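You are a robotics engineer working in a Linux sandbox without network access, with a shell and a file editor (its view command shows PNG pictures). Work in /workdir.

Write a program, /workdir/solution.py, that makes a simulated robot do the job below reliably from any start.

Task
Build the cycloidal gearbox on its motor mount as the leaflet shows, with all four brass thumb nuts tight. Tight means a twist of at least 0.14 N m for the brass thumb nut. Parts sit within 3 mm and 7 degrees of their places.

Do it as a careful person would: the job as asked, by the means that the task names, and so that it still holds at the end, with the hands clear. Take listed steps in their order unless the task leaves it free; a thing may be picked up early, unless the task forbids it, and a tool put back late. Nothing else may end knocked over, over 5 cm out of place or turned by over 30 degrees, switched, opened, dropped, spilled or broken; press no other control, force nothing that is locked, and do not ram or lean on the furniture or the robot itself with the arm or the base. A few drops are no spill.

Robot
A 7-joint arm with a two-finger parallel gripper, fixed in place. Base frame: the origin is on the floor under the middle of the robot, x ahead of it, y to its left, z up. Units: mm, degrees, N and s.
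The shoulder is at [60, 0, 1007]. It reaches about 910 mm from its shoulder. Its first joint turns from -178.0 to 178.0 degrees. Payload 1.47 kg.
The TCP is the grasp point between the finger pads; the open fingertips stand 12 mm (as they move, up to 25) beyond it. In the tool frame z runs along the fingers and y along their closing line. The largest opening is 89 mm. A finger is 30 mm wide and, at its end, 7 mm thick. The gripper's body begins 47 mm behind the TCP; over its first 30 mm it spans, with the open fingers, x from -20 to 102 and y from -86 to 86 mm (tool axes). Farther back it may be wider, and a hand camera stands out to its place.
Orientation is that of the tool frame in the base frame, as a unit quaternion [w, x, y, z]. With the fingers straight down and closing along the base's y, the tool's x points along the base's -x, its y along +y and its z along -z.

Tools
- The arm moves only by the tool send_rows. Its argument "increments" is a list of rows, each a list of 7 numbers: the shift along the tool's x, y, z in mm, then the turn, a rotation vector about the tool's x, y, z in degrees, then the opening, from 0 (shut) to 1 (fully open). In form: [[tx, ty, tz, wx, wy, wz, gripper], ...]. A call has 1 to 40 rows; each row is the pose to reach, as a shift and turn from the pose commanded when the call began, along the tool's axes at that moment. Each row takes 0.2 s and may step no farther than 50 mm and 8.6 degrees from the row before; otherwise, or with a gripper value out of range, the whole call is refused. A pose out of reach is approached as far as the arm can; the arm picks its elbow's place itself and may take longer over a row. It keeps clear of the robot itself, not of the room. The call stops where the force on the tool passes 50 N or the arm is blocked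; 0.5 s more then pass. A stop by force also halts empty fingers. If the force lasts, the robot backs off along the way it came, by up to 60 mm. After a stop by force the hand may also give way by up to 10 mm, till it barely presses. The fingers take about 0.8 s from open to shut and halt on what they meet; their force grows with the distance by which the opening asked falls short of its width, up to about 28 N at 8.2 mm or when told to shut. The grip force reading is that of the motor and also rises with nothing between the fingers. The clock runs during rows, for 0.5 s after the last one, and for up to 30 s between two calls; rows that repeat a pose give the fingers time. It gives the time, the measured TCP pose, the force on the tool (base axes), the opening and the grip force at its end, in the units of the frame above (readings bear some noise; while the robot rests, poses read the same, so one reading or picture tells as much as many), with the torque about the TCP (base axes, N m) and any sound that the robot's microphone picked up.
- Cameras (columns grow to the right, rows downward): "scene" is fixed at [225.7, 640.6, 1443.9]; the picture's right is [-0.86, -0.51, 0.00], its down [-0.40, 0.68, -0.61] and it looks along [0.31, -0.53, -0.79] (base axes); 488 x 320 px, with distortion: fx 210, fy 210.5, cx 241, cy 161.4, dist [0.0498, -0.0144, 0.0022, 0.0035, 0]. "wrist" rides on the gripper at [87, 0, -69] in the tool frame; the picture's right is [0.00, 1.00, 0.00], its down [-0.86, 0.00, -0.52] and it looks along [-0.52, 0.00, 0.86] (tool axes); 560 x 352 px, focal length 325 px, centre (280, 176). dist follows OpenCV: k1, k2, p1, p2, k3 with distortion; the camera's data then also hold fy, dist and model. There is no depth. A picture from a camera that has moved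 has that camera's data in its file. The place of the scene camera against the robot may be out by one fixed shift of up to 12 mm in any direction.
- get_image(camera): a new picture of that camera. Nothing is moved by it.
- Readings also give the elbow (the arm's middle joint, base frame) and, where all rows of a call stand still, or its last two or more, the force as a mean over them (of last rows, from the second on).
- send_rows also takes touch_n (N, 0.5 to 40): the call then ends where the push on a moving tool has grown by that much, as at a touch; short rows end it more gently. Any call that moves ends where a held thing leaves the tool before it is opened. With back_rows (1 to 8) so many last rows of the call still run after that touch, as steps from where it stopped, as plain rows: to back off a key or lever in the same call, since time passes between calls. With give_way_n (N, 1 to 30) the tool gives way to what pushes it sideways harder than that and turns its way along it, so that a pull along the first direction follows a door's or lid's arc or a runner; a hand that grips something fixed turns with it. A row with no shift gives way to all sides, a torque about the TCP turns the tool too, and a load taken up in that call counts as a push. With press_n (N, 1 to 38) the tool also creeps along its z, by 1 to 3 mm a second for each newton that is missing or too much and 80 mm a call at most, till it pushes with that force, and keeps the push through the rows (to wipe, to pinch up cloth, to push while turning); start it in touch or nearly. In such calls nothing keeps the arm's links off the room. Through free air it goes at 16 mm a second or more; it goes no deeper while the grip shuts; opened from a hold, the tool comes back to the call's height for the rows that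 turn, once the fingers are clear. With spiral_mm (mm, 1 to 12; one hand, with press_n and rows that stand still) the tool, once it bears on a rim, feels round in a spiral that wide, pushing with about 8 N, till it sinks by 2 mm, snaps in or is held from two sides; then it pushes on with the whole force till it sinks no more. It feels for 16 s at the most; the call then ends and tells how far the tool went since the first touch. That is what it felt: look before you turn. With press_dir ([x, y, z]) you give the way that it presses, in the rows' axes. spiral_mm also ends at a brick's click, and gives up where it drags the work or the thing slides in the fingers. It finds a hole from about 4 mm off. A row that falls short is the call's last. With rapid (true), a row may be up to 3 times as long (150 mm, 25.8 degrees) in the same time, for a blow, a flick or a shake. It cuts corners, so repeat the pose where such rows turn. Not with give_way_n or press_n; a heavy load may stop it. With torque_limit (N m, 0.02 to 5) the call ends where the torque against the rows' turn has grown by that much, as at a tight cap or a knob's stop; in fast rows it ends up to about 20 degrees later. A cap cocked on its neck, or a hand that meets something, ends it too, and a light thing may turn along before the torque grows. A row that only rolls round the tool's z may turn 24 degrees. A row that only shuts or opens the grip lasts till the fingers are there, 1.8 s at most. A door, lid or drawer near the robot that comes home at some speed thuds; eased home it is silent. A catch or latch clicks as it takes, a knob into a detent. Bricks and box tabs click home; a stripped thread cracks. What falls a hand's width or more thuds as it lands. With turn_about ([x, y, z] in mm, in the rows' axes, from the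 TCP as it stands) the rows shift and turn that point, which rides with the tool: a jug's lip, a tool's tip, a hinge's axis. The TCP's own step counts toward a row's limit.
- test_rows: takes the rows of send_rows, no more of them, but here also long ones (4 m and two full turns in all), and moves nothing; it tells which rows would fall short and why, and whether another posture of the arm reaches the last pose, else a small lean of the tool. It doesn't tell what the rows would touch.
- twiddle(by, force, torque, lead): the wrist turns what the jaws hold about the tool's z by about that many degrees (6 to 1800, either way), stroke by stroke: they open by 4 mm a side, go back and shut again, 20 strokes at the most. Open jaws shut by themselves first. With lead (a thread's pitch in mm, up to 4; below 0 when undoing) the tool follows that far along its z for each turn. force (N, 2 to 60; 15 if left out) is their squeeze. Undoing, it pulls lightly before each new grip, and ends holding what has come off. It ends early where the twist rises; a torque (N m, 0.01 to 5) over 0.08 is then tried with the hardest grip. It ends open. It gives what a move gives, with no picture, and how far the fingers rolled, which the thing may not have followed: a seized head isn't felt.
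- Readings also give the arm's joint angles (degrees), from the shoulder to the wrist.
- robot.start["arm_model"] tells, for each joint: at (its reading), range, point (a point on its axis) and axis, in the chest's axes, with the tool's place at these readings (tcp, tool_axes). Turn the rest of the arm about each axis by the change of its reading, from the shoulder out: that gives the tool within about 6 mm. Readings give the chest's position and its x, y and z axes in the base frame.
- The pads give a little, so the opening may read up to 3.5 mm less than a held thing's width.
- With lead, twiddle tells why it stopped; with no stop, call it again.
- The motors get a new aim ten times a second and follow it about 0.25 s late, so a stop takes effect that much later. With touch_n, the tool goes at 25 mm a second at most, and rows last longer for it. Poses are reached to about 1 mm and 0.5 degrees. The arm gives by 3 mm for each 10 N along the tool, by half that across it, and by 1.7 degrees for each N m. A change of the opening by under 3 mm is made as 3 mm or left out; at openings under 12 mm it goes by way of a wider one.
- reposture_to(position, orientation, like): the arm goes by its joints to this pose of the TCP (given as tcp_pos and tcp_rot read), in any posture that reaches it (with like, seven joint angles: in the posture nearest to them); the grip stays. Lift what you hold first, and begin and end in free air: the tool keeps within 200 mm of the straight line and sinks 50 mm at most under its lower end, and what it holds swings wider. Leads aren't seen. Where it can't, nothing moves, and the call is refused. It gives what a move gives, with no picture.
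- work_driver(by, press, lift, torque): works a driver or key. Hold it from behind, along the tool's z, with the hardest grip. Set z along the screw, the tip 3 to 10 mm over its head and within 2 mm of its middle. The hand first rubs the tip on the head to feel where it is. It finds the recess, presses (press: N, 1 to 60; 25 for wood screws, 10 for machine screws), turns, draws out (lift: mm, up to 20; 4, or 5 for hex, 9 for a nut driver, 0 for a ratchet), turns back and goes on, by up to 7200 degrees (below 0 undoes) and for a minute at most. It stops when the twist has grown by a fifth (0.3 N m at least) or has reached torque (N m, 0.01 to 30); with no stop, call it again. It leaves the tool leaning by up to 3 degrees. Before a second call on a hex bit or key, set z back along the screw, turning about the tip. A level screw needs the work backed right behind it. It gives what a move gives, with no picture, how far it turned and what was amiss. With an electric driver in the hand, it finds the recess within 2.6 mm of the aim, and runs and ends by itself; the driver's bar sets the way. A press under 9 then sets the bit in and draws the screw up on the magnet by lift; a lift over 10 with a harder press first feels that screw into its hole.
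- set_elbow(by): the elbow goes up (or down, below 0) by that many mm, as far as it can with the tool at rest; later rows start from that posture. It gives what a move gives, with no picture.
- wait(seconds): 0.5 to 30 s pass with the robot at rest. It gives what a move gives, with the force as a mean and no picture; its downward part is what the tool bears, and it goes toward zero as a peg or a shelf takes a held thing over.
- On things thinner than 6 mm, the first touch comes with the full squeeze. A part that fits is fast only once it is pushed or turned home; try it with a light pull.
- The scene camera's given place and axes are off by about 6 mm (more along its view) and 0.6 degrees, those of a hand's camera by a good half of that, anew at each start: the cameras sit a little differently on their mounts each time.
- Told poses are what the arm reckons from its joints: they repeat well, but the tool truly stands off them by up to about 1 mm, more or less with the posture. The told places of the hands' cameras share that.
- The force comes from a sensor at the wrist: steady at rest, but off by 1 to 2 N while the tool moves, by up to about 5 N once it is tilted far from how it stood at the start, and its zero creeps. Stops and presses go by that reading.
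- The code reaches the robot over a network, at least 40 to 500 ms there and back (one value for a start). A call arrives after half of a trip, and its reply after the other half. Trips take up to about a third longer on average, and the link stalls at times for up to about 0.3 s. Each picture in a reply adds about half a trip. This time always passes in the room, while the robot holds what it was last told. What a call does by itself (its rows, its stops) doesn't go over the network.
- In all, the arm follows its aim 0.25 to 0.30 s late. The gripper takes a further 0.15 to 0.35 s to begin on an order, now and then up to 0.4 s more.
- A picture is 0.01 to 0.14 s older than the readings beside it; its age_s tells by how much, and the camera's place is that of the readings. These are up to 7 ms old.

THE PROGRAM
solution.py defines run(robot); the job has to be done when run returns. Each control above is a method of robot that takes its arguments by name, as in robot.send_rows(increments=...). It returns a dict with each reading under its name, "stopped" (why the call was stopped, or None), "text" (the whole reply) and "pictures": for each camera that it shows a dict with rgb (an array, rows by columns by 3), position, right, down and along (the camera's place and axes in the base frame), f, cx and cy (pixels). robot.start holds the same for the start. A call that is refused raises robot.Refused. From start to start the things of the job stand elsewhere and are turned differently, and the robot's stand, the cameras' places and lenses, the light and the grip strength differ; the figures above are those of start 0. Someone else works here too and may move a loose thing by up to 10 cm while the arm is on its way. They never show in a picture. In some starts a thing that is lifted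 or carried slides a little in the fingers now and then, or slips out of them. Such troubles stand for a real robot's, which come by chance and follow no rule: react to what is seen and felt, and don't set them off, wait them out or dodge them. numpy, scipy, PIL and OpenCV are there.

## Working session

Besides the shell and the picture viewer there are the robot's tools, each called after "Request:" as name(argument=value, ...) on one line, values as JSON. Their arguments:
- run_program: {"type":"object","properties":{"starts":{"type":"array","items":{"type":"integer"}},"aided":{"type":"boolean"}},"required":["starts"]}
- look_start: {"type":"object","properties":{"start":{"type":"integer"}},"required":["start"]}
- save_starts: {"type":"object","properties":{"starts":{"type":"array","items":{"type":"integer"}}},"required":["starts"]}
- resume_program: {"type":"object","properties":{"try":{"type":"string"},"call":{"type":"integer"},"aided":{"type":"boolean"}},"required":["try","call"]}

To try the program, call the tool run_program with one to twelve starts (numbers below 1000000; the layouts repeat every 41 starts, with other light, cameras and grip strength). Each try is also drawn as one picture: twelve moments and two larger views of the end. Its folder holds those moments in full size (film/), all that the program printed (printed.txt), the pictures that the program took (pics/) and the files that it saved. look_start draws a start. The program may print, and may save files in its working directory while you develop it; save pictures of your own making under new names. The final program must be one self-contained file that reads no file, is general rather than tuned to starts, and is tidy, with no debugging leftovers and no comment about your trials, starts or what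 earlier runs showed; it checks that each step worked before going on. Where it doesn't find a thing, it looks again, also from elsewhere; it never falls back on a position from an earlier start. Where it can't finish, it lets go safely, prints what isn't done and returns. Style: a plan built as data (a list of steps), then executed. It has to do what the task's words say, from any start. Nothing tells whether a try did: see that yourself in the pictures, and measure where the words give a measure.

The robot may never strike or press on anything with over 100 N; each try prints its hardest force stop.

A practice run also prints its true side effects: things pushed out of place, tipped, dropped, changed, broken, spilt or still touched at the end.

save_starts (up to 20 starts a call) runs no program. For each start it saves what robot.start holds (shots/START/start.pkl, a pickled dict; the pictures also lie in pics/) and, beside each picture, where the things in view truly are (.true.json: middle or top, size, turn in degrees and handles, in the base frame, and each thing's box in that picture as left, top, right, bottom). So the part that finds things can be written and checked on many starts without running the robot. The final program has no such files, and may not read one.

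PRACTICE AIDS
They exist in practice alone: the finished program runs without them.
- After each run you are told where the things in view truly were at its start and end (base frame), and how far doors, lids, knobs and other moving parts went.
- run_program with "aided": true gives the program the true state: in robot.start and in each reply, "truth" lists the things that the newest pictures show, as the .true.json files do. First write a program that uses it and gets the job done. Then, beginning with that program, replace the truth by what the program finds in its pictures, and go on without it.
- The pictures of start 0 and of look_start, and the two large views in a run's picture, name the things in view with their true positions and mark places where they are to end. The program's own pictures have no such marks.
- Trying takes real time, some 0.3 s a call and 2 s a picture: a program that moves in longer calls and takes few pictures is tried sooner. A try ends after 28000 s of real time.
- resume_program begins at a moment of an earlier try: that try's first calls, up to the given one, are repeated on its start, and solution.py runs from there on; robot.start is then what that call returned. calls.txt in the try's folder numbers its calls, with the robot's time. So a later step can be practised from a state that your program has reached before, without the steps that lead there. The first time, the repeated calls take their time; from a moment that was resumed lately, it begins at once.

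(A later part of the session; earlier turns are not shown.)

View /workdir/pics/m_scene.png

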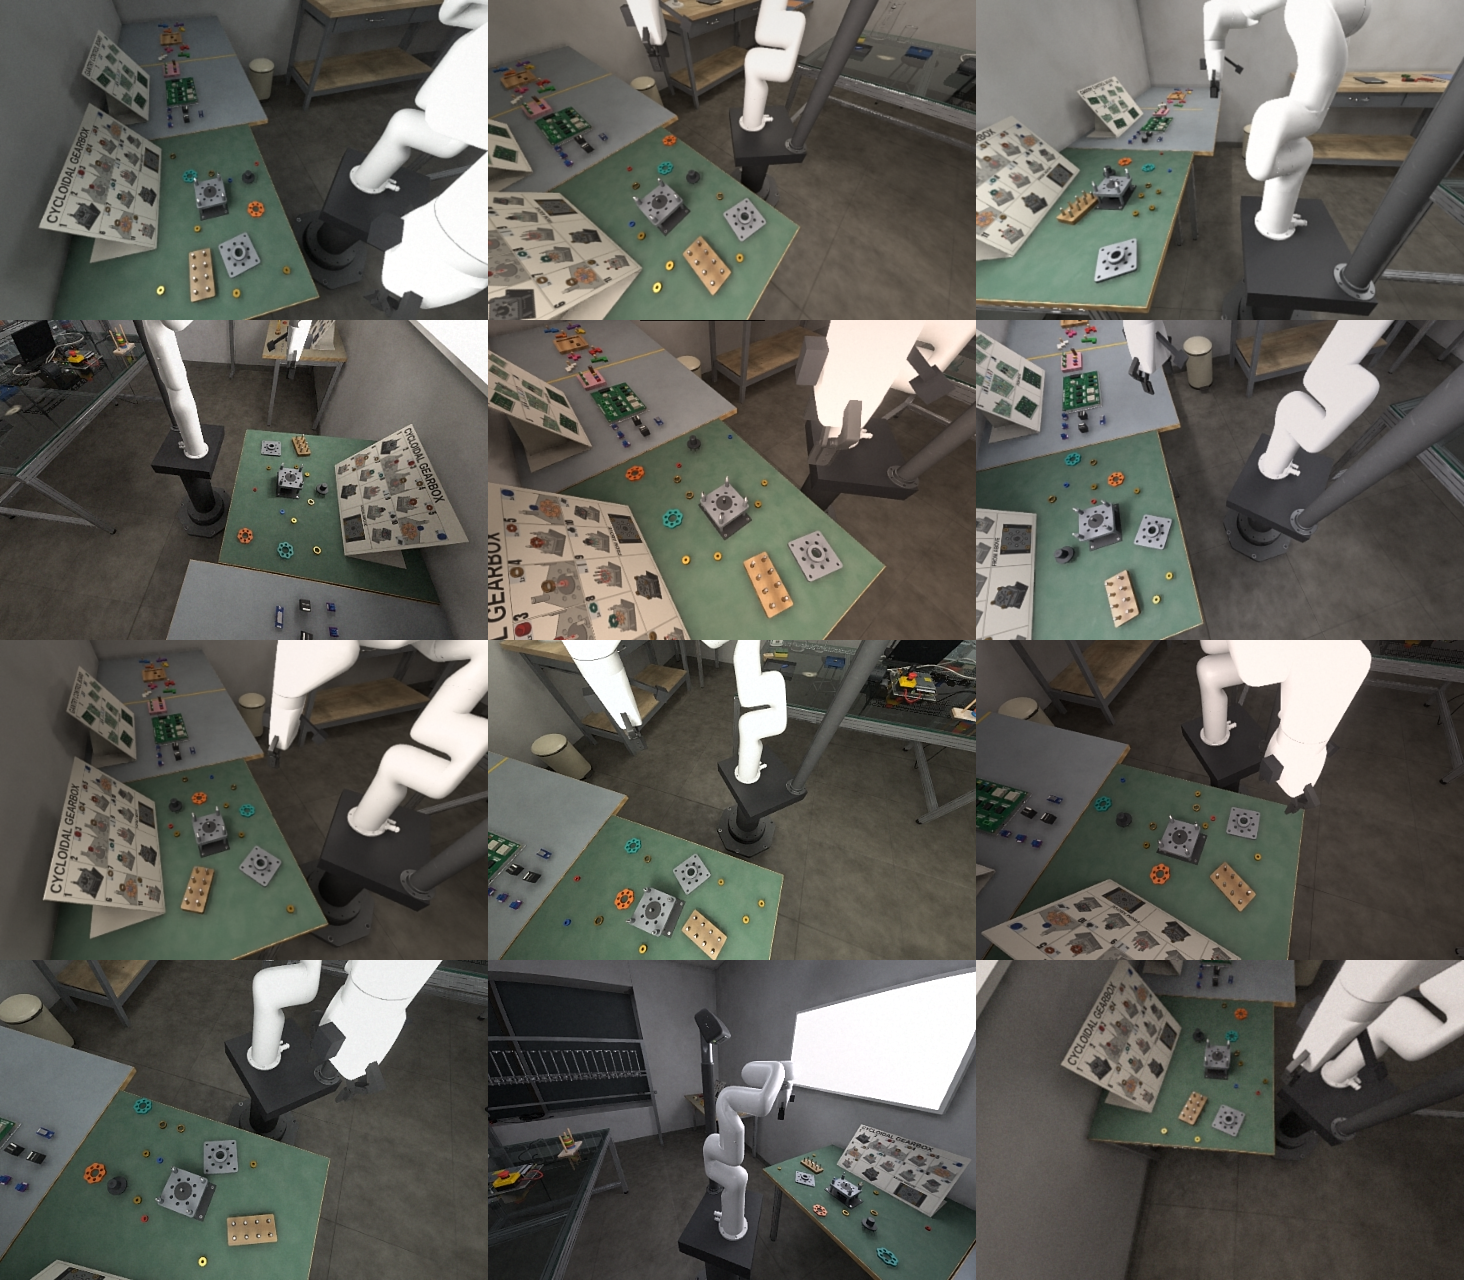

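View /workdir/pics/m_wrist.png

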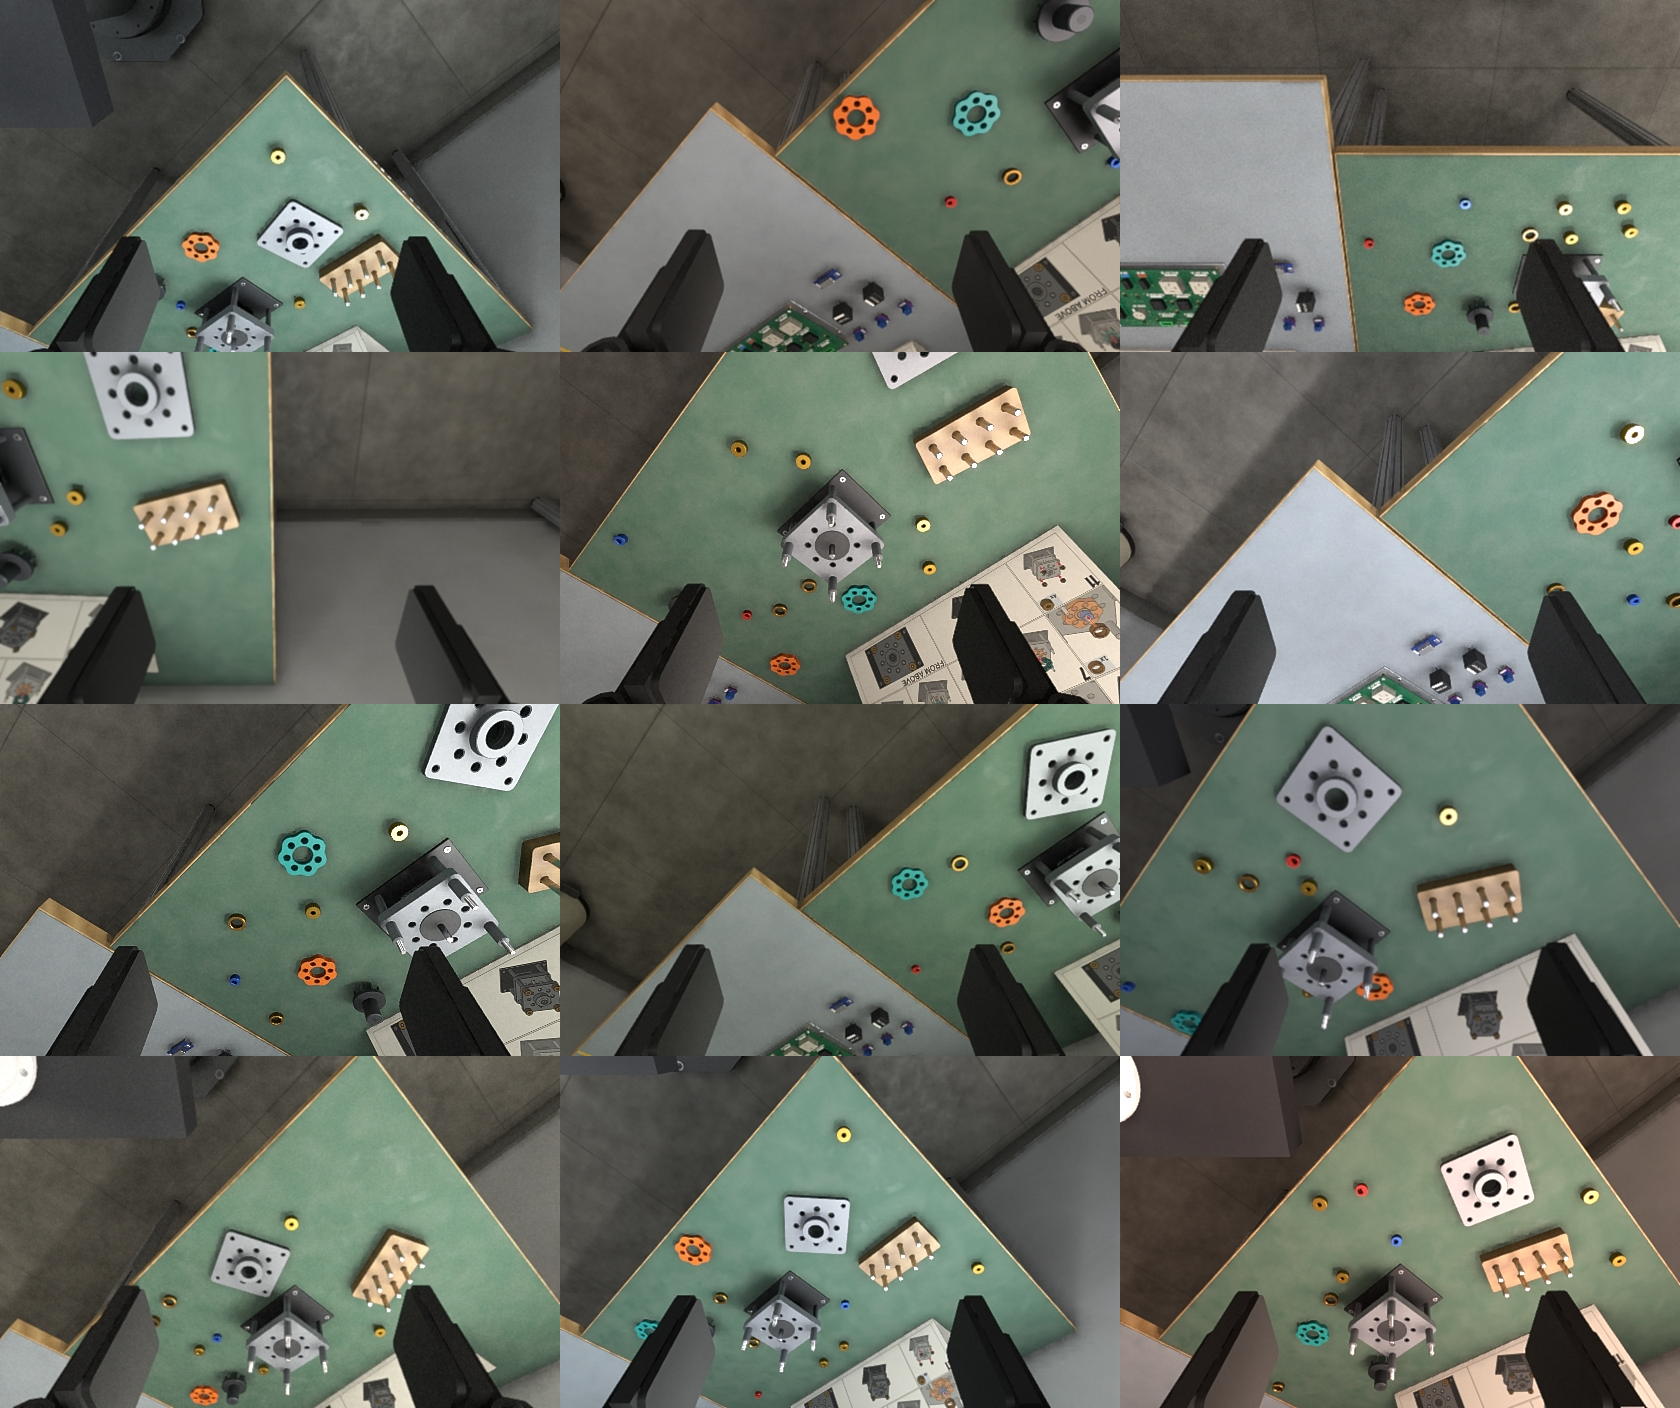

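```bash
cd /workdir && python3 - <<'E'
import pickle, numpy as np, cv2, json
d=pickle.load(open('shots/0/start.pkl','rb'))
p=d['pictures']['scene']
def ray(p,u,v):
    K=np.array([[p['f'],0,p['cx']],[0,p.get('fy',p['f']),p['cy']],[0,0,1]])
    x,y=cv2.undistortPoints(np.array([[[u,v]]],float),K,np.array(p.get('dist',np.zeros(5)))).ravel()
    return p['right']*x+p['down']*y+p['along']
for u,v,z in [(161,148,740),(158,250,740),(89,104,950),(39,228,950),(89,104,1000),(39,228,1000),(210,192,810),(318,297,740),(248,125,740),(91,262,740)]:
    r=ray(p,u,v); print(u,v,p['position']+r*(z-p['position'][2])/r[2])
cv2.imwrite('pics/a.png',cv2.resize(p['rgb'][80:,:330,::-1],None,fx=4,fy=4,interpolation=cv2.INTER_CUBIC))
import collections
for s in range(40):
    t=json.load(open(f'shots/{s}/pics/000_scene.true.json'))
    print(s,dict(collections.Counter(x['name'] for x in t['things'])), set(k for x in t['things'] for k in x)-{'name','centre','size','yaw','tilt','foot_top_z','box'}, list(t))
E
```

```text
161 148 [850.97261639 287.57695867 740.        ]
158 250 [551.22592812 609.36432052 740.        ]
89 104 [1045.30405385  367.58614022  950.        ]
39 228 [729.54036537 721.19595998 950.        ]
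89 104 [ 962.33138186  395.22471683 1000.        ]
39 228 [ 678.53405181  713.0368225  1000.        ]
210 192 [501.69599748 385.36546151 810.        ]
318 297 [ 79.52468562 469.74672477 740.        ]
248 125 [592.08580518 -41.11762213 740.        ]
91 262 [702.01701005 735.89698693 740.        ]
0 {'bronze bush': 2, 'orange lobed disc': 1, 'blue cam': 1, 'teal lobed disc': 1, 'steel ring pin': 8, 'dark output flange': 1, 'square gearbox cover': 1, 'brass thumb nut': 1} set() ['time_s', 'things']
1 {'red cam': 1, 'bronze bush': 2, 'orange lobed disc': 1, 'blue cam': 1, 'teal lobed disc': 1, 'dark output flange': 1, 'square gearbox cover': 1, 'brass thumb nut': 4} set() ['time_s', 'things']
2 {'red cam': 1, 'bronze bush': 2, 'orange lobed disc': 1, 'blue cam': 1, 'teal lobed disc': 1, 'steel ring pin': 8, 'dark output flange': 1, 'square gearbox cover': 1} set() ['time_s', 'things']
3 {'bronze bush': 2, 'orange lobed disc': 1, 'teal lobed disc': 1, 'steel ring pin': 8, 'dark output flange': 1, 'square gearbox cover': 1, 'brass thumb nut': 2} set() ['time_s', 'things']
4 {'red cam': 1, 'bronze bush': 2, 'orange lobed disc': 1, 'blue cam': 1, 'teal lobed disc': 1, 'steel ring pin': 8, 'dark output flange': 1, 'square gearbox cover': 1} set() ['time_s', 'things']
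5 {'red cam': 1, 'bronze bush': 2, 'orange lobed disc': 1, 'blue cam': 1, 'teal lobed disc': 1, 'steel ring pin': 8, 'dark output flange': 1, 'square gearbox cover': 1} set() ['time_s', 'things']
6 {'red cam': 1, 'bronze bush': 2, 'orange lobed disc': 1, 'blue cam': 1, 'teal lobed disc': 1, 'steel ring pin': 8, 'dark output flange': 1, 'square gearbox cover': 1} set() ['time_s', 'things']
7 {'red cam': 1, 'bronze bush': 2, 'orange lobed disc': 1, 'blue cam': 1, 'teal lobed disc': 1, 'square gearbox cover': 1, 'brass thumb nut': 4} set() ['time_s', 'things']
8 {'red cam': 1, 'bronze bush': 2, 'orange lobed disc': 1, 'blue cam': 1, 'teal lobed disc': 1, 'steel ring pin': 8, 'dark output flange': 1, 'square gearbox cover': 1} set() ['time_s', 'things']
9 {'red cam': 1, 'bronze bush': 2, 'orange lobed disc': 1, 'blue cam': 1, 'teal lobed disc': 1, 'steel ring pin': 8, 'dark output flange': 1, 'square gearbox cover': 1} set() ['time_s', 'things']
10 {'red cam': 1, 'bronze bush': 2, 'orange lobed disc': 1, 'blue cam': 1, 'teal lobed disc': 1, 'steel ring pin': 8, 'dark output flange': 1, 'square gearbox cover': 1} set() ['time_s', 'things']
11 {'red cam': 1, 'bronze bush': 2, 'orange lobed disc': 1, 'blue cam': 1, 'teal lobed disc': 1, 'steel ring pin': 8, 'dark output flange': 1, 'square gearbox cover': 1} set() ['time_s', 'things']
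12 {'red cam': 1, 'bronze bush': 2, 'orange lobed disc': 1, 'teal lobed disc': 1, 'steel ring pin': 8, 'dark output flange': 1, 'square gearbox cover': 1, 'brass thumb nut': 1} set() ['time_s', 'things']
13 {'red cam': 1, 'bronze bush': 2, 'orange lobed disc': 1, 'blue cam': 1, 'teal lobed disc': 1, 'steel ring pin': 8, 'dark output flange': 1, 'square gearbox cover': 1} set() ['time_s', 'things']
14 {'red cam': 1, 'bronze bush': 2, 'orange lobed disc': 1, 'blue cam': 1, 'teal lobed disc': 1, 'steel ring pin': 2, 'dark output flange': 1, 'square gearbox cover': 1, 'brass thumb nut': 4} set() ['time_s', 'things']
15 {'red cam': 1, 'bronze bush': 2, 'orange lobed disc': 1, 'blue cam': 1, 'teal lobed disc': 1, 'steel ring pin': 8, 'dark output flange': 1, 'square gearbox cover': 1} set() ['time_s', 'things']
16 {'red cam': 1, 'bronze bush': 2, 'orange lobed disc': 1, 'blue cam': 1, 'teal lobed disc': 1, 'steel ring pin': 7, 'dark output flange': 1, 'square gearbox cover': 1, 'brass thumb nut': 1} set() ['time_s', 'things']
17 {'red cam': 1, 'bronze bush': 2, 'orange lobed disc': 1, 'blue cam': 1, 'teal lobed disc': 1, 'steel ring pin': 8, 'dark output flange': 1, 'square gearbox cover': 1} set() ['time_s', 'things']
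18 {'orange lobed disc': 1, 'blue cam': 1, 'bronze bush': 1, 'teal lobed disc': 1, 'steel ring pin': 8, 'dark output flange': 1, 'square gearbox cover': 1, 'brass thumb nut': 2} set() ['time_s', 'things']
19 {'bronze bush': 2, 'orange lobed disc': 1, 'blue cam': 1, 'teal lobed disc': 1, 'steel ring pin': 8, 'dark output flange': 1, 'square gearbox cover': 1, 'brass thumb nut': 1} set() ['time_s', 'things']
20 {'red cam': 1, 'bronze bush': 2, 'orange lobed disc': 1, 'teal lobed disc': 1, 'dark output flange': 1, 'square gearbox cover': 1, 'brass thumb nut': 3} set() ['time_s', 'things']
21 {'bronze bush': 2, 'orange lobed disc': 1, 'blue cam': 1, 'teal lobed disc': 1, 'steel ring pin': 8, 'dark output flange': 1, 'square gearbox cover': 1, 'brass thumb nut': 1} set() ['time_s', 'things']
22 {'red cam': 1, 'bronze bush': 2, 'orange lobed disc': 1, 'blue cam': 1, 'teal lobed disc': 1, 'steel ring pin': 8, 'dark output flange': 1, 'square gearbox cover': 1} set() ['time_s', 'things']
23 {'bronze bush': 2, 'orange lobed disc': 1, 'blue cam': 1, 'teal lobed disc': 1, 'dark output flange': 1, 'square gearbox cover': 1, 'brass thumb nut': 2} set() ['time_s', 'things']
24 {'red cam': 1, 'bronze bush': 2, 'orange lobed disc': 1, 'blue cam': 1, 'teal lobed disc': 1, 'steel ring pin': 8, 'dark output flange': 1, 'square gearbox cover': 1} set() ['time_s', 'things']
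25 {'red cam': 1, 'bronze bush': 2, 'orange lobed disc': 1, 'blue cam': 1, 'teal lobed disc': 1, 'steel ring pin': 8, 'dark output flange': 1, 'square gearbox cover': 1} set() ['time_s', 'things']
26 {'red cam': 1, 'bronze bush': 2, 'orange lobed disc': 1, 'blue cam': 1, 'teal lobed disc': 1, 'dark output flange': 1, 'square gearbox cover': 1, 'brass thumb nut': 4, 'gearbox leaflet': 1, 'black relay': 1} set() ['time_s', 'things']
27 {'bronze bush': 2, 'orange lobed disc': 1, 'teal lobed disc': 1, 'steel ring pin': 8, 'dark output flange': 1, 'square gearbox cover': 1, 'brass thumb nut': 2} set() ['time_s', 'things']
28 {'bronze bush': 2, 'orange lobed disc': 1, 'blue cam': 1, 'teal lobed disc': 1, 'steel ring pin': 8, 'dark output flange': 1, 'square gearbox cover': 1, 'brass thumb nut': 1} set() ['time_s', 'things']
29 {'red cam': 1, 'bronze bush': 2, 'orange lobed disc': 1, 'blue cam': 1, 'teal lobed disc': 1, 'steel ring pin': 8, 'dark output flange': 1, 'square gearbox cover': 1} set() ['time_s', 'things']
30 {'red cam': 1, 'bronze bush': 2, 'orange lobed disc': 1, 'blue cam': 1, 'teal lobed disc': 1, 'steel ring pin': 8, 'dark output flange': 1, 'square gearbox cover': 1} set() ['time_s', 'things']
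31 {'red cam': 1, 'bronze bush': 1, 'orange lobed disc': 1, 'teal lobed disc': 1, 'steel ring pin': 8, 'dark output flange': 1, 'square gearbox cover': 1, 'brass thumb nut': 2} set() ['time_s', 'things']
32 {'red cam': 1, 'bronze bush': 2, 'orange lobed disc': 1, 'blue cam': 1, 'teal lobed disc': 1, 'steel ring pin': 7, 'dark output flange': 1, 'square gearbox cover': 1, 'brass thumb nut': 1} set() ['time_s', 'things']
33 {'red cam': 1, 'bronze bush': 2, 'orange lobed disc': 1, 'blue cam': 1, 'teal lobed disc': 1, 'steel ring pin': 8, 'dark output flange': 1, 'square gearbox cover': 1} set() ['time_s', 'things']
34 {'red cam': 1, 'bronze bush': 2, 'orange lobed disc': 1, 'blue cam': 1, 'teal lobed disc': 1, 'dark output flange': 1, 'square gearbox cover': 1, 'brass thumb nut': 4} set() ['time_s', 'things']
35 {'red cam': 1, 'bronze bush': 2, 'orange lobed disc': 1, 'blue cam': 1, 'teal lobed disc': 1, 'steel ring pin': 8, 'dark output flange': 1, 'square gearbox cover': 1} set() ['time_s', 'things']
36 {'red cam': 1, 'bronze bush': 2, 'orange lobed disc': 1, 'blue cam': 1, 'teal lobed disc': 1, 'steel ring pin': 8, 'dark output flange': 1, 'square gearbox cover': 1} set() ['time_s', 'things']
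37 {'red cam': 1, 'bronze bush': 2, 'orange lobed disc': 1, 'teal lobed disc': 1, 'steel ring pin': 8, 'dark output flange': 1, 'square gearbox cover': 1, 'brass thumb nut': 1} set() ['time_s', 'things']
38 {'orange lobed disc': 1, 'blue cam': 1, 'bronze bush': 1, 'teal lobed disc': 1, 'dark output flange': 1, 'square gearbox cover': 1, 'brass thumb nut': 4, 'blue processor module': 1} set() ['time_s', 'things']
39 {'red cam': 1, 'bronze bush': 2, 'orange lobed disc': 1, 'blue cam': 1, 'teal lobed disc': 1, 'steel ring pin': 3, 'dark output flange': 1, 'square gearbox cover': 1, 'brass thumb nut': 4} set() ['time_s', 'things']
```

View /workdir/pics/a.png

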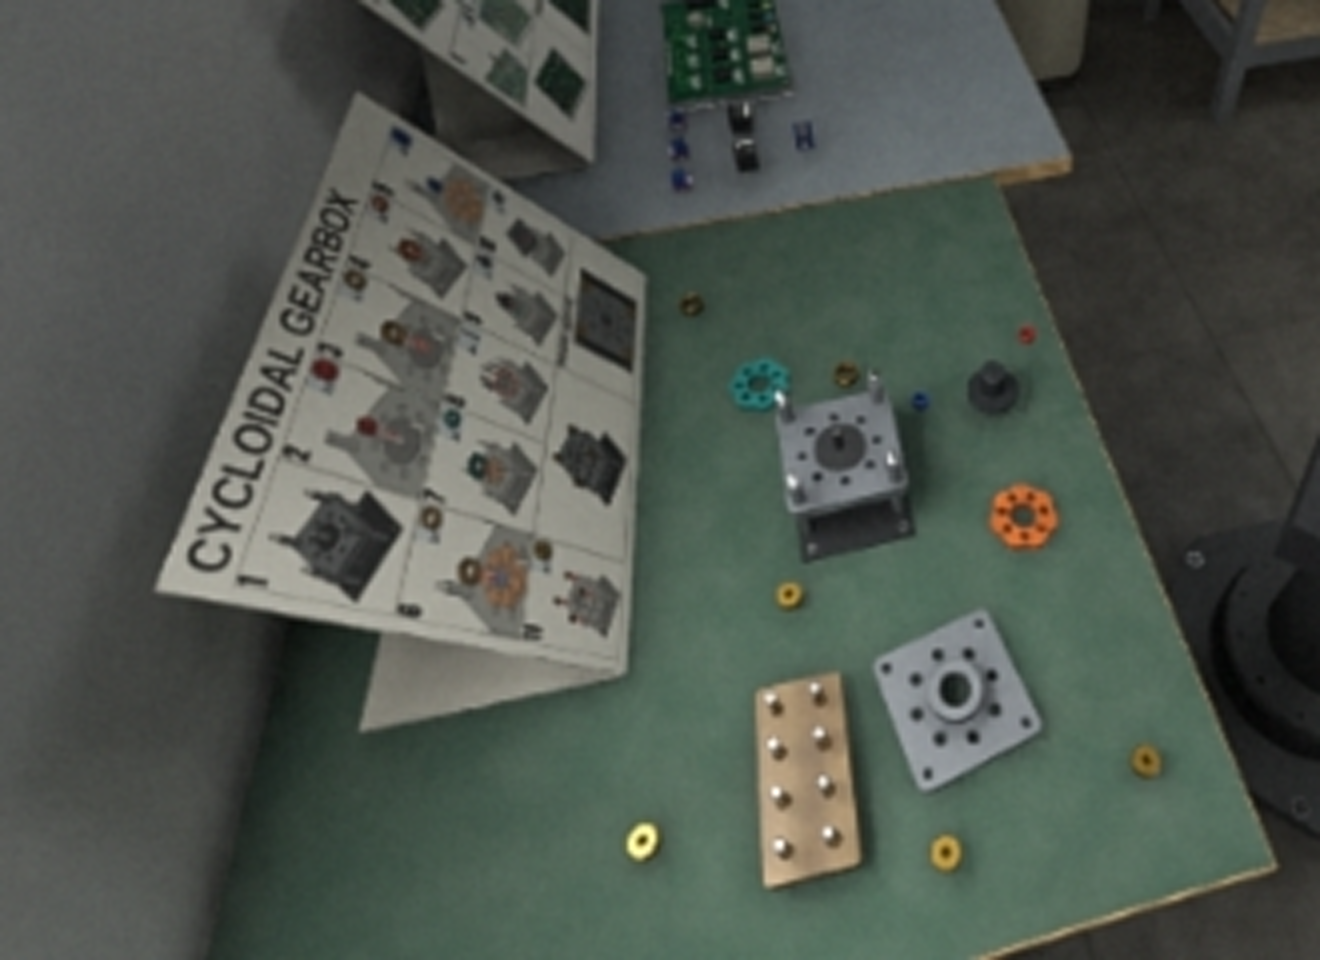

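```bash
cd /workdir && python3 - <<'E'
import json
for s in range(40):
  for c in ['scene','wrist']:
    t=json.load(open(f'shots/{s}/pics/000_{c}.true.json'))
    for x in t['things']:
        if x['name'] not in ('red cam','blue cam','bronze bush','orange lobed disc','teal lobed disc','steel ring pin','dark output flange','square gearbox cover','brass thumb nut'): print(s,c,x)
t=json.load(open(f'shots/26/pics/000_scene.true.json'))
for x in t['things']: print(x)
E
```

```text
26 scene {'name': 'gearbox leaflet', 'centre': [628.0, 553.0, 873.0], 'size': [420.0, 193.0, 265.0], 'yaw': -42.0, 'tilt': 0, 'foot_top_z': [740.0, 1005.0], 'box': [133, 6, 287, 186]}
26 scene {'name': 'black relay', 'centre': [693.0, 134.0, 757.0], 'size': [27.0, 27.0, 35.0], 'yaw': 47.0, 'tilt': 0, 'foot_top_z': [740.0, 775.0]}
26 wrist {'name': 'gearbox leaflet', 'centre': [628.0, 553.0, 873.0], 'size': [420.0, 193.0, 265.0], 'yaw': -42.0, 'tilt': 0, 'foot_top_z': [740.0, 1005.0], 'box': [317, 34, 560, 352]}
26 wrist {'name': 'black relay', 'centre': [693.0, 134.0, 757.0], 'size': [27.0, 27.0, 35.0], 'yaw': 47.0, 'tilt': 0, 'foot_top_z': [740.0, 775.0], 'box': [172, 210, 200, 238]}
38 scene {'name': 'blue processor module', 'centre': [741.0, 55.0, 749.0], 'size': [22.0, 50.0, 19.0], 'yaw': 43.0, 'tilt': 0, 'foot_top_z': [740.0, 759.0], 'box': [157, 113, 167, 122]}
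38 wrist {'name': 'blue processor module', 'centre': [741.0, 55.0, 749.0], 'size': [22.0, 50.0, 19.0], 'yaw': 43.0, 'tilt': 0, 'foot_top_z': [740.0, 759.0], 'box': [260, 264, 291, 287]}
{'name': 'red cam', 'centre': [600.0, 383.0, 744.0], 'size': [16.0, 16.0, 9.0], 'yaw': -173.0, 'tilt': 0, 'foot_top_z': [740.0, 749.0], 'box': [274, 127, 279, 132]}
{'name': 'bronze bush', 'centre': [445.0, 172.0, 744.0], 'size': [24.0, 24.0, 9.0], 'yaw': -139.0, 'tilt': 0, 'foot_top_z': [740.0, 749.0], 'box': [343, 168, 353, 176]}
{'name': 'orange lobed disc', 'centre': [546.0, 235.0, 744.0], 'size': [57.0, 58.0, 9.0], 'yaw': -102.0, 'tilt': 0, 'foot_top_z': [740.0, 749.0], 'box': [314, 135, 333, 152]}
{'name': 'blue cam', 'centre': [420.0, 343.0, 744.0], 'size': [16.0, 16.0, 9.0], 'yaw': 71.0, 'tilt': 0, 'foot_top_z': [740.0, 749.0], 'box': [291, 178, 296, 184]}
{'name': 'bronze bush', 'centre': [458.0, 86.0, 744.0], 'size': [24.0, 24.0, 9.0], 'yaw': -180.0, 'tilt': 0, 'foot_top_z': [740.0, 749.0], 'box': [371, 164, 380, 172]}
{'name': 'teal lobed disc', 'centre': [371.0, 144.0, 744.0], 'size': [57.0, 58.0, 9.0], 'yaw': -7.0, 'tilt': 0, 'foot_top_z': [740.0, 749.0], 'box': [352, 186, 374, 206]}
{'name': 'dark output flange', 'centre': [369.0, 571.0, 766.0], 'size': [50.0, 50.0, 52.0], 'yaw': -53.0, 'tilt': 0, 'foot_top_z': [740.0, 792.0], 'box': [211, 189, 227, 205]}
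{'name': 'square gearbox cover', 'centre': [225.0, 334.0, 752.0], 'size': [100.0, 100.0, 24.0], 'yaw': 47.0, 'tilt': 0, 'foot_top_z': [740.0, 764.0], 'box': [280, 223, 330, 277]}
{'name': 'brass thumb nut', 'centre': [183.0, 494.0, 747.0], 'size': [20.0, 20.0, 14.0], 'yaw': 168.0, 'tilt': 0, 'foot_top_z': [740.0, 754.0], 'box': [244, 262, 251, 271]}
{'name': 'brass thumb nut', 'centre': [388.0, 504.0, 747.0], 'size': [20.0, 20.0, 14.0], 'yaw': -98.0, 'tilt': 0, 'foot_top_z': [740.0, 754.0], 'box': [239, 188, 245, 195]}
{'name': 'brass thumb nut', 'centre': [255.0, 479.0, 747.0], 'size': [20.0, 20.0, 14.0], 'yaw': 67.0, 'tilt': 0, 'foot_top_z': [740.0, 754.0], 'box': [248, 234, 255, 242]}
{'name': 'brass thumb nut', 'centre': [477.0, 347.0, 747.0], 'size': [20.0, 20.0, 14.0], 'yaw': -25.0, 'tilt': 0, 'foot_top_z': [740.0, 754.0], 'box': [287, 160, 294, 166]}
{'name': 'gearbox leaflet', 'centre': [628.0, 553.0, 873.0], 'size': [420.0, 193.0, 265.0], 'yaw': -42.0, 'tilt': 0, 'foot_top_z': [740.0, 1005.0], 'box': [133, 6, 287, 186]}
{'name': 'black relay', 'centre': [693.0, 134.0, 757.0], 'size': [27.0, 27.0, 35.0], 'yaw': 47.0, 'tilt': 0, 'foot_top_z': [740.0, 775.0]}
```

Request:
look_start(start=26)

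```text
time_s: 0.0
tcp_pos: [452.2, 278.5, 1090.0]
tcp_rot: [0.0, -0.001, 1.0, 0.0]
contact_force: [0.0, 0.0, 0.0]
moment: [0.0, 0.0, 0.0]
width: 88.8
finger_force: 0.0
joint angles: [33.2, 0.7, 2.2, 96.0, -0.1, 83.4, -144.7]
elbow: [106.1, 32.1, 1299.0]
chest position: [-0.0, 0.1, 1007.2]
chest axes: [[1.0, 0.0, 0.0], [0.0, 1.0, 0.0], [0.0, 0.0, 1.0]]
pictures: runs/004_start26/pics/000_scene.png, runs/004_start26/pics/000_wrist.png
```

```bash
mkdir -p /workdir/dev && cd /workdir && cat > dev/explib.py <<'E'
import numpy as np, pickle, time
from scipy.spatial.transform import Rotation as Rot
CAM_AT = np.array([87., 0, -69])
CAM_AX = np.array([[0,1,0],[-0.8562,0,-0.5167],[-0.5167,0,0.8562]]).T
def pose_of(r):
    w,x,y,z = r['tcp_rot']
    return np.array(r['tcp_pos'],float), Rot.from_quat([x,y,z,w]).as_matrix()
def down(yaw, tilt=0):
    """fingers down, camera looking toward heading yaw; tilt>0 swings the fingers toward the heading"""
    return (Rot.from_euler('z',yaw,degrees=True)*Rot.from_euler('y',180-tilt,degrees=True)).as_matrix()
class Arm:
    def __init__(s, robot):
        s.r=robot; s.last=robot.start; s.p,s.R=pose_of(robot.start); s.g=min(1,robot.start['width']/88.8); s.n=0
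    def rows(s,p,R,g,step=45,ang=8):
        d=s.R.T@(p-s.p); w=Rot.from_matrix(s.R.T@R).as_rotvec(degrees=True)
        n=int(max(1,np.ceil(np.linalg.norm(d)/step),np.ceil(np.linalg.norm(w)/ang)))
        return [[*map(float,d*k/n),*map(float,w*k/n),float(g)] for k in range(1,n+1)]
    def go(s,p=None,R=None,g=None,hold=0,step=45,ang=8,**kw):
        p=s.p if p is None else np.array(p,float); R=s.R if R is None else R
        if g is not None: s.g=g
        rows=s.rows(p,R,s.g,step,ang); rows+= [rows[-1]]*hold
        r=s.r.send_rows(increments=rows,**kw); s.last=r
        pm,Rm=pose_of(r)
        if r['stopped'] or np.linalg.norm(pm-p)>6 or 'press_n' in kw or 'give_way_n' in kw: s.p,s.R=pm,Rm
        else: s.p,s.R=p,R
        print('go',np.round(p,1),'err',np.round(pm-p,2),np.round(Rot.from_matrix(Rm@R.T).as_rotvec(degrees=True),2),'F',r['contact_force'],'M',r['moment'],'w',r['width'],r['finger_force'],'t',r['time_s'],r['stopped'],list(r.get('pictures',{})))
        return r
    def pic(s,name,cam='wrist'):
        r=s.r.get_image(camera=cam)
        pickle.dump((r,s.last),open(f'{name}.pkl','wb'))
        return r
    def look(s,target,dist,yaw,tilt=0,up=0):
        R=down(yaw,tilt)
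        d=R@CAM_AX@np.array([0,-up/325,1]); d/=np.linalg.norm(d)
        return s.go(np.array(target)-d*dist-R@CAM_AT,R,hold=1)
E
cat dev/explib.py > solution.py; cat >> solution.py <<'E'
def run(robot):
    a=Arm(robot)
    print([m for m in dir(robot) if not m.startswith('_')])
    c=np.array([628,553,873.]); ex=np.array([np.cos(np.radians(-42)),np.sin(np.radians(-42)),0]); ey=np.array([-ex[1],ex[0],0])
    up=(ey*193+np.array([0,0,265]));up/=np.linalg.norm(up)
    r=a.look(c-up*30,400,48,23); print(r['text']); r=a.pic('all'); print(r['text'], list(r))
    for j,v in enumerate([80,-15,-100]):
        for i,u in enumerate([-130,0,130]):
            a.look(c+ex*u+up*v,165,48,23 if j<2 else 10,up=30); a.pic(f'l{j}{i}')
    a.look(c,400,48,23)
E
```

```text
(no output)
```

Request:
run_program(starts=[26], aided=true)

```text
start 26: the program ran to its end; ended at 27 s after 21 calls; force stops 0; side effects: none; picture: runs/005_start26/film.png
truly, at the start (base frame, mm): red cam middle [600.0, 383.0, 744.0], turned -173.0 degrees; bronze bush middle [445.0, 172.0, 744.0], turned -139.0 degrees; orange lobed disc middle [546.0, 235.0, 744.0], turned -102.0 degrees; blue cam middle [420.0, 343.0, 744.0], turned 71.0 degrees; bronze bush middle [458.0, 86.0, 744.0], turned -180.0 degrees; teal lobed disc middle [371.0, 144.0, 744.0], turned -7.0 degrees; dark output flange middle [369.0, 571.0, 766.0], turned -53.0 degrees; square gearbox cover middle [225.0, 334.0, 752.0], turned 47.0 degrees; brass thumb nut middle [183.0, 494.0, 747.0], turned 168.0 degrees; brass thumb nut middle [388.0, 504.0, 747.0], turned -98.0 degrees; brass thumb nut middle [255.0, 479.0, 747.0], turned 67.0 degrees; brass thumb nut middle [477.0, 347.0, 747.0], turned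 -25.0 degrees; gearbox leaflet middle [628.0, 553.0, 873.0], turned -42.0 degrees; black relay middle [693.0, 134.0, 757.0], turned 47.0 degrees
truly, at the end (base frame, mm): red cam middle [600.0, 383.0, 744.0], turned -173.0 degrees; bronze bush middle [445.0, 172.0, 744.0], turned -139.0 degrees; orange lobed disc middle [546.0, 235.0, 744.0], turned -102.0 degrees; blue cam middle [420.0, 343.0, 744.0], turned 71.0 degrees; bronze bush middle [458.0, 86.0, 744.0], turned -180.0 degrees; teal lobed disc middle [371.0, 144.0, 744.0], turned -7.0 degrees; dark output flange middle [369.0, 571.0, 766.0], turned -53.0 degrees; square gearbox cover middle [225.0, 334.0, 752.0], turned 47.0 degrees; brass thumb nut middle [183.0, 494.0, 747.0], turned 168.0 degrees; brass thumb nut middle [388.0, 504.0, 747.0], turned -98.0 degrees; brass thumb nut middle [255.0, 479.0, 747.0], turned 67.0 degrees; brass thumb nut middle [477.0, 347.0, 747.0], turned -25.0 degrees; gearbox leaflet middle [628.0, 553.0, 873.0], turned -42.0 degrees
['Refused', 'start']
go [ 471.   378.6 1053.7] err [-0.07  0.1  -0.52] [-0.02  0.    0.05] F [0.0, -0.2, 0.0] M [0.01, 0.06, -0.02] w 88.8 0.0 t 4.1 None []
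time_s: 4.1
tcp_pos: [470.9, 378.7, 1053.2]
tcp_rot: [0.182, -0.399, 0.895, 0.081]
contact_force: [0.0, -0.2, 0.0]
moment: [0.01, 0.06, -0.02]
width: 88.8
finger_force: 0.0
joint angles: [-37.7, 45.6, 103.4, 108.4, -55.2, 66.0, -150.7]
elbow: [250.1, -82.0, 1220.9]
joints allow a turn about the tool's z of: [360.0, -30.0]
chest position: [-0.0, 0.1, 1007.2]
chest axes: [[1.0, 0.0, 0.0], [0.0, 1.0, 0.0], [0.0, 0.0, 1.0]]
taken ['stopped', 'text', 'taken', 'truth', 'pictures']
go [ 551.4  662.2 1016.8] err [-12.61 -49.53   6.25] [0.08 0.05 0.07] F [0.3, -0.3, 0.5] M [0.0, 0.11, -0.01] w 88.8 0.0 t 7.2 None []
go [ 648.   575.2 1016.8] err [-108.62   36.86    4.85] [0.08 0.05 0.07] F [-0.1, 0.2, -0.2] M [-0.03, 0.04, -0.05] w 88.8 0.0 t 9.4 None []
go [ 744.6  488.3 1016.8] err [-180.73  106.85    3.95] [ 0.13 -0.06  0.06] F [-0.3, -0.3, 0.2] M [0.01, 0.01, -0.05] w 88.8 0.0 t 11.1 None []
go [514.  620.7 940. ] err [-0.49  0.34  0.14] [ 0.13 -0.06  0.06] F [0.0, -0.3, 0.2] M [0.01, 0.06, -0.03] w 88.8 0.0 t 12.9 None []
go [610.6 533.7 940. ] err [-0.7   0.92 -0.46] [ 0.13 -0.06  0.06] F [-0.2, 0.1, -0.1] M [-0.02, 0.03, -0.05] w 88.8 0.0 t 14.9 None []
go [707.2 446.7 940. ] err [ 0.29 -0.79 -0.76] [0.33 0.04 0.11] F [-0.2, -0.1, 0.3] M [-0.02, 0.04, -0.04] w 88.8 0.0 t 17.3 None []
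go [492.7 597.  873.1] err [-0.71  0.88  0.01] [0.54 0.07 0.02] F [0.0, -0.1, -0.2] M [0.01, 0.01, -0.02] w 88.8 0.1 t 20.1 None []
go [589.3 510.  873.1] err [-0.31  0.96  0.01] [0.54 0.07 0.02] F [0.0, 0.1, 0.0] M [-0.02, 0.02, -0.02] w 88.8 0.1 t 22.3 None []
go [685.9 423.  873.1] err [-15.42  12.65  -1.19] [0.49 0.17 0.02] F [-0.2, -0.4, -0.1] M [0.05, 0.01, -0.02] w 88.8 0.1 t 23.9 None []
go [ 482.8  391.7 1078. ] err [-0.89  0.17 -0.97] [-0.22 -0.33 -0.13] F [-0.5, -0.4, 0.3] M [0.02, 0.0, -0.04] w 88.8 0.0 t 26.5 None []
```

View /workdir/runs/004_start26/pics/000_scene.png

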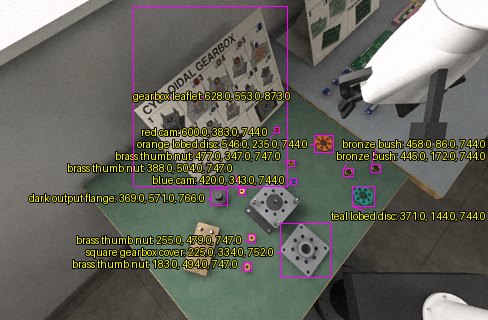

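```bash
cd /workdir && ls -R runs/005_start26; cat runs/005_start26/calls.txt | cut -c1-200; python3 - <<'E'
import pickle,cv2,numpy as np
D='runs/005_start26/'
import glob
f=glob.glob(D+'**/all.pkl',recursive=True)[0]; D=f[:-7]
r,l=pickle.load(open(D+'all.pkl','rb'))
print({k:v for k,v in r.items() if k!='pictures'})
cv2.imwrite('pics/a.png',cv2.resize(r['pictures']['wrist']['rgb'][:,:,::-1],None,fx=3,fy=3,interpolation=cv2.INTER_CUBIC))
for j in range(3):
  for i in range(3):
    r,l=pickle.load(open(D+f'l{j}{i}.pkl','rb')); print(l['text'])
    cv2.imwrite(f'pics/l{j}{i}.png',cv2.resize(r['pictures']['wrist']['rgb'][:,:,::-1],None,fx=3,fy=3,interpolation=cv2.INTER_CUBIC))
E
```

```text
runs/005_start26:
all.pkl
calls.txt
film
film.png
l00.pkl
l01.pkl
l02.pkl
l10.pkl
l11.pkl
l12.pkl
l20.pkl
l21.pkl
l22.pkl
pics
printed.txt
solution.py

runs/005_start26/film:
00_0s.png
01_0s.png
02_7s.png
03_7s.png
04_13s.png
05_13s.png
06_20s.png
07_20s.png
08_27s.png
09_27s.png
10_27s.png
11_27s.png

runs/005_start26/pics:
000_scene.json
000_scene.png
000_wrist.json
000_wrist.png
002_wrist.json
002_wrist.png
005_wrist.json
005_wrist.png
007_wrist.json
007_wrist.png
009_wrist.json
009_wrist.png
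012_wrist.json
012_wrist.png
014_wrist.json
014_wrist.png
016_wrist.json
016_wrist.png
019_wrist.json
019_wrist.png
021_wrist.json
021_wrist.png
023_wrist.json
023_wrist.png
1 4.1 s send_rows
2 4.3 s get_image
3 7.2 s send_rows
4 7.4 s get_image
5 9.4 s send_rows
6 9.6 s get_image
7 11.1 s send_rows
8 11.2 s get_image
9 12.9 s send_rows
10 13.1 s get_image
11 14.9 s send_rows
12 15.1 s get_image
13 17.3 s send_rows
14 17.5 s get_image
15 20.1 s send_rows
16 20.4 s get_image
17 22.3 s send_rows
18 22.5 s get_image
19 23.9 s send_rows
20 24.1 s get_image
21 26.5 s send_rows
{'stopped': None, 'text': 'taken', 'taken': '', 'truth': [{'name': 'red cam', 'centre': [600.0, 383.0, 744.0], 'size': [16.0, 16.0, 9.0], 'yaw': -173.0, 'tilt': 0, 'foot_top_z': [740.0, 749.0]}, {'name': 'bronze bush', 'centre': [445.0, 172.0, 744.0], 'size': [24.0, 24.0, 9.0], 'yaw': -139.0, 'tilt': 0, 'foot_top_z': [740.0, 749.0]}, {'name': 'orange lobed disc', 'centre': [546.0, 235.0, 744.0], 'size': [57.0, 58.0, 9.0], 'yaw': -102.0, 'tilt': 0, 'foot_top_z': [740.0, 749.0]}, {'name': 'blue cam', 'centre': [420.0, 343.0, 744.0], 'size': [16.0, 16.0, 9.0], 'yaw': 71.0, 'tilt': 0, 'foot_top_z': [740.0, 749.0]}, {'name': 'bronze bush', 'centre': [458.0, 86.0, 744.0], 'size': [24.0, 24.0, 9.0], 'yaw': -180.0, 'tilt': 0, 'foot_top_z': [740.0, 749.0]}, {'name': 'teal lobed disc', 'centre': [371.0, 144.0, 744.0], 'size': [57.0, 58.0, 9.0], 'yaw': -7.0, 'tilt': 0, 'foot_top_z': [740.0, 749.0]}, {'name': 'dark output flange', 'centre': [369.0, 571.0, 766.0], 'size': [50.0, 50.0, 52.0], 'yaw': -53.0, 'tilt': 0, 'foot_top_z': [740.0, 792.0]}, {'name': 'square gearbox cover', 'centre': [225.0, 334.0, 752.0], 'size': [100.0, 100.0, 24.0], 'yaw': 47.0, 'tilt': 0, 'foot_top_z': [740.0, 764.0]}, {'name': 'brass thumb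 nut', 'centre': [183.0, 494.0, 747.0], 'size': [20.0, 20.0, 14.0], 'yaw': 168.0, 'tilt': 0, 'foot_top_z': [740.0, 754.0]}, {'name': 'brass thumb nut', 'centre': [388.0, 504.0, 747.0], 'size': [20.0, 20.0, 14.0], 'yaw': -98.0, 'tilt': 0, 'foot_top_z': [740.0, 754.0]}, {'name': 'brass thumb nut', 'centre': [255.0, 479.0, 747.0], 'size': [20.0, 20.0, 14.0], 'yaw': 67.0, 'tilt': 0, 'foot_top_z': [740.0, 754.0]}, {'name': 'brass thumb nut', 'centre': [477.0, 347.0, 747.0], 'size': [20.0, 20.0, 14.0], 'yaw': -25.0, 'tilt': 0, 'foot_top_z': [740.0, 754.0]}, {'name': 'gearbox leaflet', 'centre': [628.0, 553.0, 873.0], 'size': [420.0, 193.0, 265.0], 'yaw': -42.0, 'tilt': 0, 'foot_top_z': [740.0, 1005.0]}, {'name': 'purple stepper driver', 'centre': [742.0, 198.0, 751.0], 'size': [20.0, 23.0, 23.0], 'yaw': -41.0, 'tilt': 0, 'foot_top_z': [740.0, 763.0]}]}
time_s: 7.2
tcp_pos: [538.8, 612.7, 1023.0]
tcp_rot: [0.182, -0.399, 0.895, 0.082]
contact_force: [0.3, -0.3, 0.5]
moment: [0.0, 0.11, -0.01]
width: 88.8
finger_force: 0.0
joint angles: [42.9, 66.6, 64.1, 20.6, -63.4, 80.9, -166.4]
elbow: [232.0, 223.9, 1102.1]
out of reach, approached as far as the arm can: row 6 (row 6: the arm is stretched; short by 8.0 mm and 0.0 degrees)
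joints allow a turn about the tool's z of: [340.0, -10.0]
chest position: [-0.0, 0.1, 1007.2]
chest axes: [[1.0, 0.0, 0.0], [0.0, 1.0, 0.0], [0.0, 0.0, 1.0]]
time_s: 9.4
tcp_pos: [539.4, 612.1, 1021.6]
tcp_rot: [0.182, -0.399, 0.895, 0.082]
contact_force: [-0.1, 0.2, -0.2]
moment: [-0.03, 0.04, -0.05]
width: 88.8
finger_force: 0.0
joint angles: [40.1, 64.8, 61.4, 26.0, -59.9, 78.9, -164.8]
elbow: [241.2, 213.0, 1109.0]
out of reach, approached as far as the arm can: row 1 (row 1: the arm is stretched; short by 36.0 mm and 0.0 degrees)
joints allow a turn about the tool's z of: [340.0, -10.0]
chest position: [-0.0, 0.2, 1007.2]
chest axes: [[1.0, 0.0, 0.0], [0.0, 1.0, -0.0001], [0.0, 0.0001, 1.0]]
time_s: 11.1
tcp_pos: [563.9, 595.1, 1020.7]
tcp_rot: [0.183, -0.399, 0.895, 0.082]
contact_force: [-0.3, -0.3, 0.2]
moment: [0.01, 0.01, -0.05]
width: 88.8
finger_force: 0.0
joint angles: [40.4, 66.3, 60.6, 21.0, -59.1, 79.5, -169.0]
elbow: [241.9, 215.1, 1100.9]
out of reach, approached as far as the arm can: row 1 (row 1: joint 7 at its end (1 is at the shoulder); short by 11.0 mm and 0.0 degrees)
joints allow a turn about the tool's z of: [350.0, 0.0]
chest position: [-0.0, 0.1, 1007.2]
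chest axes: [[1.0, 0.0, 0.0], [0.0, 1.0, 0.0], [0.0, 0.0, 1.0]]
time_s: 12.9
tcp_pos: [513.5, 621.0, 940.1]
tcp_rot: [0.183, -0.399, 0.895, 0.082]
contact_force: [0.0, -0.3, 0.2]
moment: [0.01, 0.06, -0.03]
width: 88.8
finger_force: 0.0
joint angles: [27.2, 61.6, 60.3, 55.9, -60.9, 63.8, -151.5]
elbow: [278.9, 164.2, 1124.1]
joints allow a turn about the tool's z of: [340.0, -20.0]
chest position: [-0.0, 0.1, 1007.2]
chest axes: [[1.0, 0.0, 0.0], [0.0, 1.0, 0.0], [0.0, 0.0, 1.0]]
time_s: 14.9
tcp_pos: [609.9, 534.6, 939.5]
tcp_rot: [0.183, -0.399, 0.895, 0.082]
contact_force: [-0.2, 0.1, -0.1]
moment: [-0.02, 0.03, -0.05]
width: 88.8
finger_force: 0.0
joint angles: [14.8, 62.5, 63.2, 57.4, -59.5, 62.6, -162.3]
elbow: [310.0, 114.1, 1121.0]
joints allow a turn about the tool's z of: [360.0, -10.0]
chest position: [-0.0, 0.1, 1007.2]
chest axes: [[1.0, -0.0001, 0.0], [0.0001, 1.0, 0.0], [0.0, 0.0, 1.0]]
time_s: 17.3
tcp_pos: [707.5, 445.9, 939.2]
tcp_rot: [0.183, -0.399, 0.895, 0.084]
contact_force: [-0.2, -0.1, 0.3]
moment: [-0.02, 0.04, -0.04]
width: 88.8
finger_force: 0.0
joint angles: [9.8, 79.9, 96.2, 41.6, -89.2, 78.5, -175.9]
elbow: [333.9, 100.0, 1064.1]
joints allow a turn about the tool's z of: [350.0, 0.0]
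chest position: [-0.0, 0.1, 1007.2]
chest axes: [[1.0, -0.0001, 0.0], [0.0001, 1.0, 0.0], [0.0, 0.0, 1.0]]
time_s: 20.1
tcp_pos: [492.0, 597.9, 873.1]
tcp_rot: [0.081, -0.405, 0.91, 0.04]
contact_force: [0.0, -0.1, -0.2]
moment: [0.01, 0.01, -0.02]
width: 88.8
finger_force: 0.1
joint angles: [27.3, 80.0, 89.3, 48.8, -86.6, 86.8, -151.6]
elbow: [291.9, 179.0, 1056.9]
joints allow a turn about the tool's z of: [320.0, -20.0]
chest position: [-0.0, 0.1, 1007.2]
chest axes: [[1.0, 0.0001, 0.0], [-0.0001, 1.0, 0.0], [0.0, 0.0, 1.0]]
time_s: 22.3
tcp_pos: [589.0, 511.0, 873.1]
tcp_rot: [0.081, -0.405, 0.91, 0.04]
contact_force: [0.0, 0.1, 0.0]
moment: [-0.02, 0.02, -0.02]
width: 88.8
finger_force: 0.1
joint angles: [15.7, 80.7, 90.7, 50.2, -86.1, 86.6, -161.7]
elbow: [324.1, 129.1, 1055.1]
joints allow a turn about the tool's z of: [330.0, -10.0]
chest position: [-0.0, 0.1, 1007.2]
chest axes: [[1.0, -0.0001, 0.0], [0.0001, 1.0, 0.0], [0.0, 0.0, 1.0]]
time_s: 23.9
tcp_pos: [670.5, 435.7, 871.9]
tcp_rot: [0.08, -0.405, 0.91, 0.04]
contact_force: [-0.2, -0.4, -0.1]
moment: [0.05, 0.01, -0.02]
width: 88.8
finger_force: 0.1
joint angles: [14.4, 82.7, 94.7, 37.3, -89.5, 88.4, -176.0]
elbow: [328.0, 122.9, 1048.9]
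out of reach, approached as far as the arm can: row 3 (row 3: joint 7 at its end (1 is at the shoulder); short by 18.0 mm and 0.0 degrees)
joints allow a turn about the tool's z of: [350.0, 0.0]
chest position: [-0.0, 0.1, 1007.2]
chest axes: [[1.0, -0.0001, 0.0], [0.0001, 1.0, 0.0], [0.0, 0.0, 1.0]]
```

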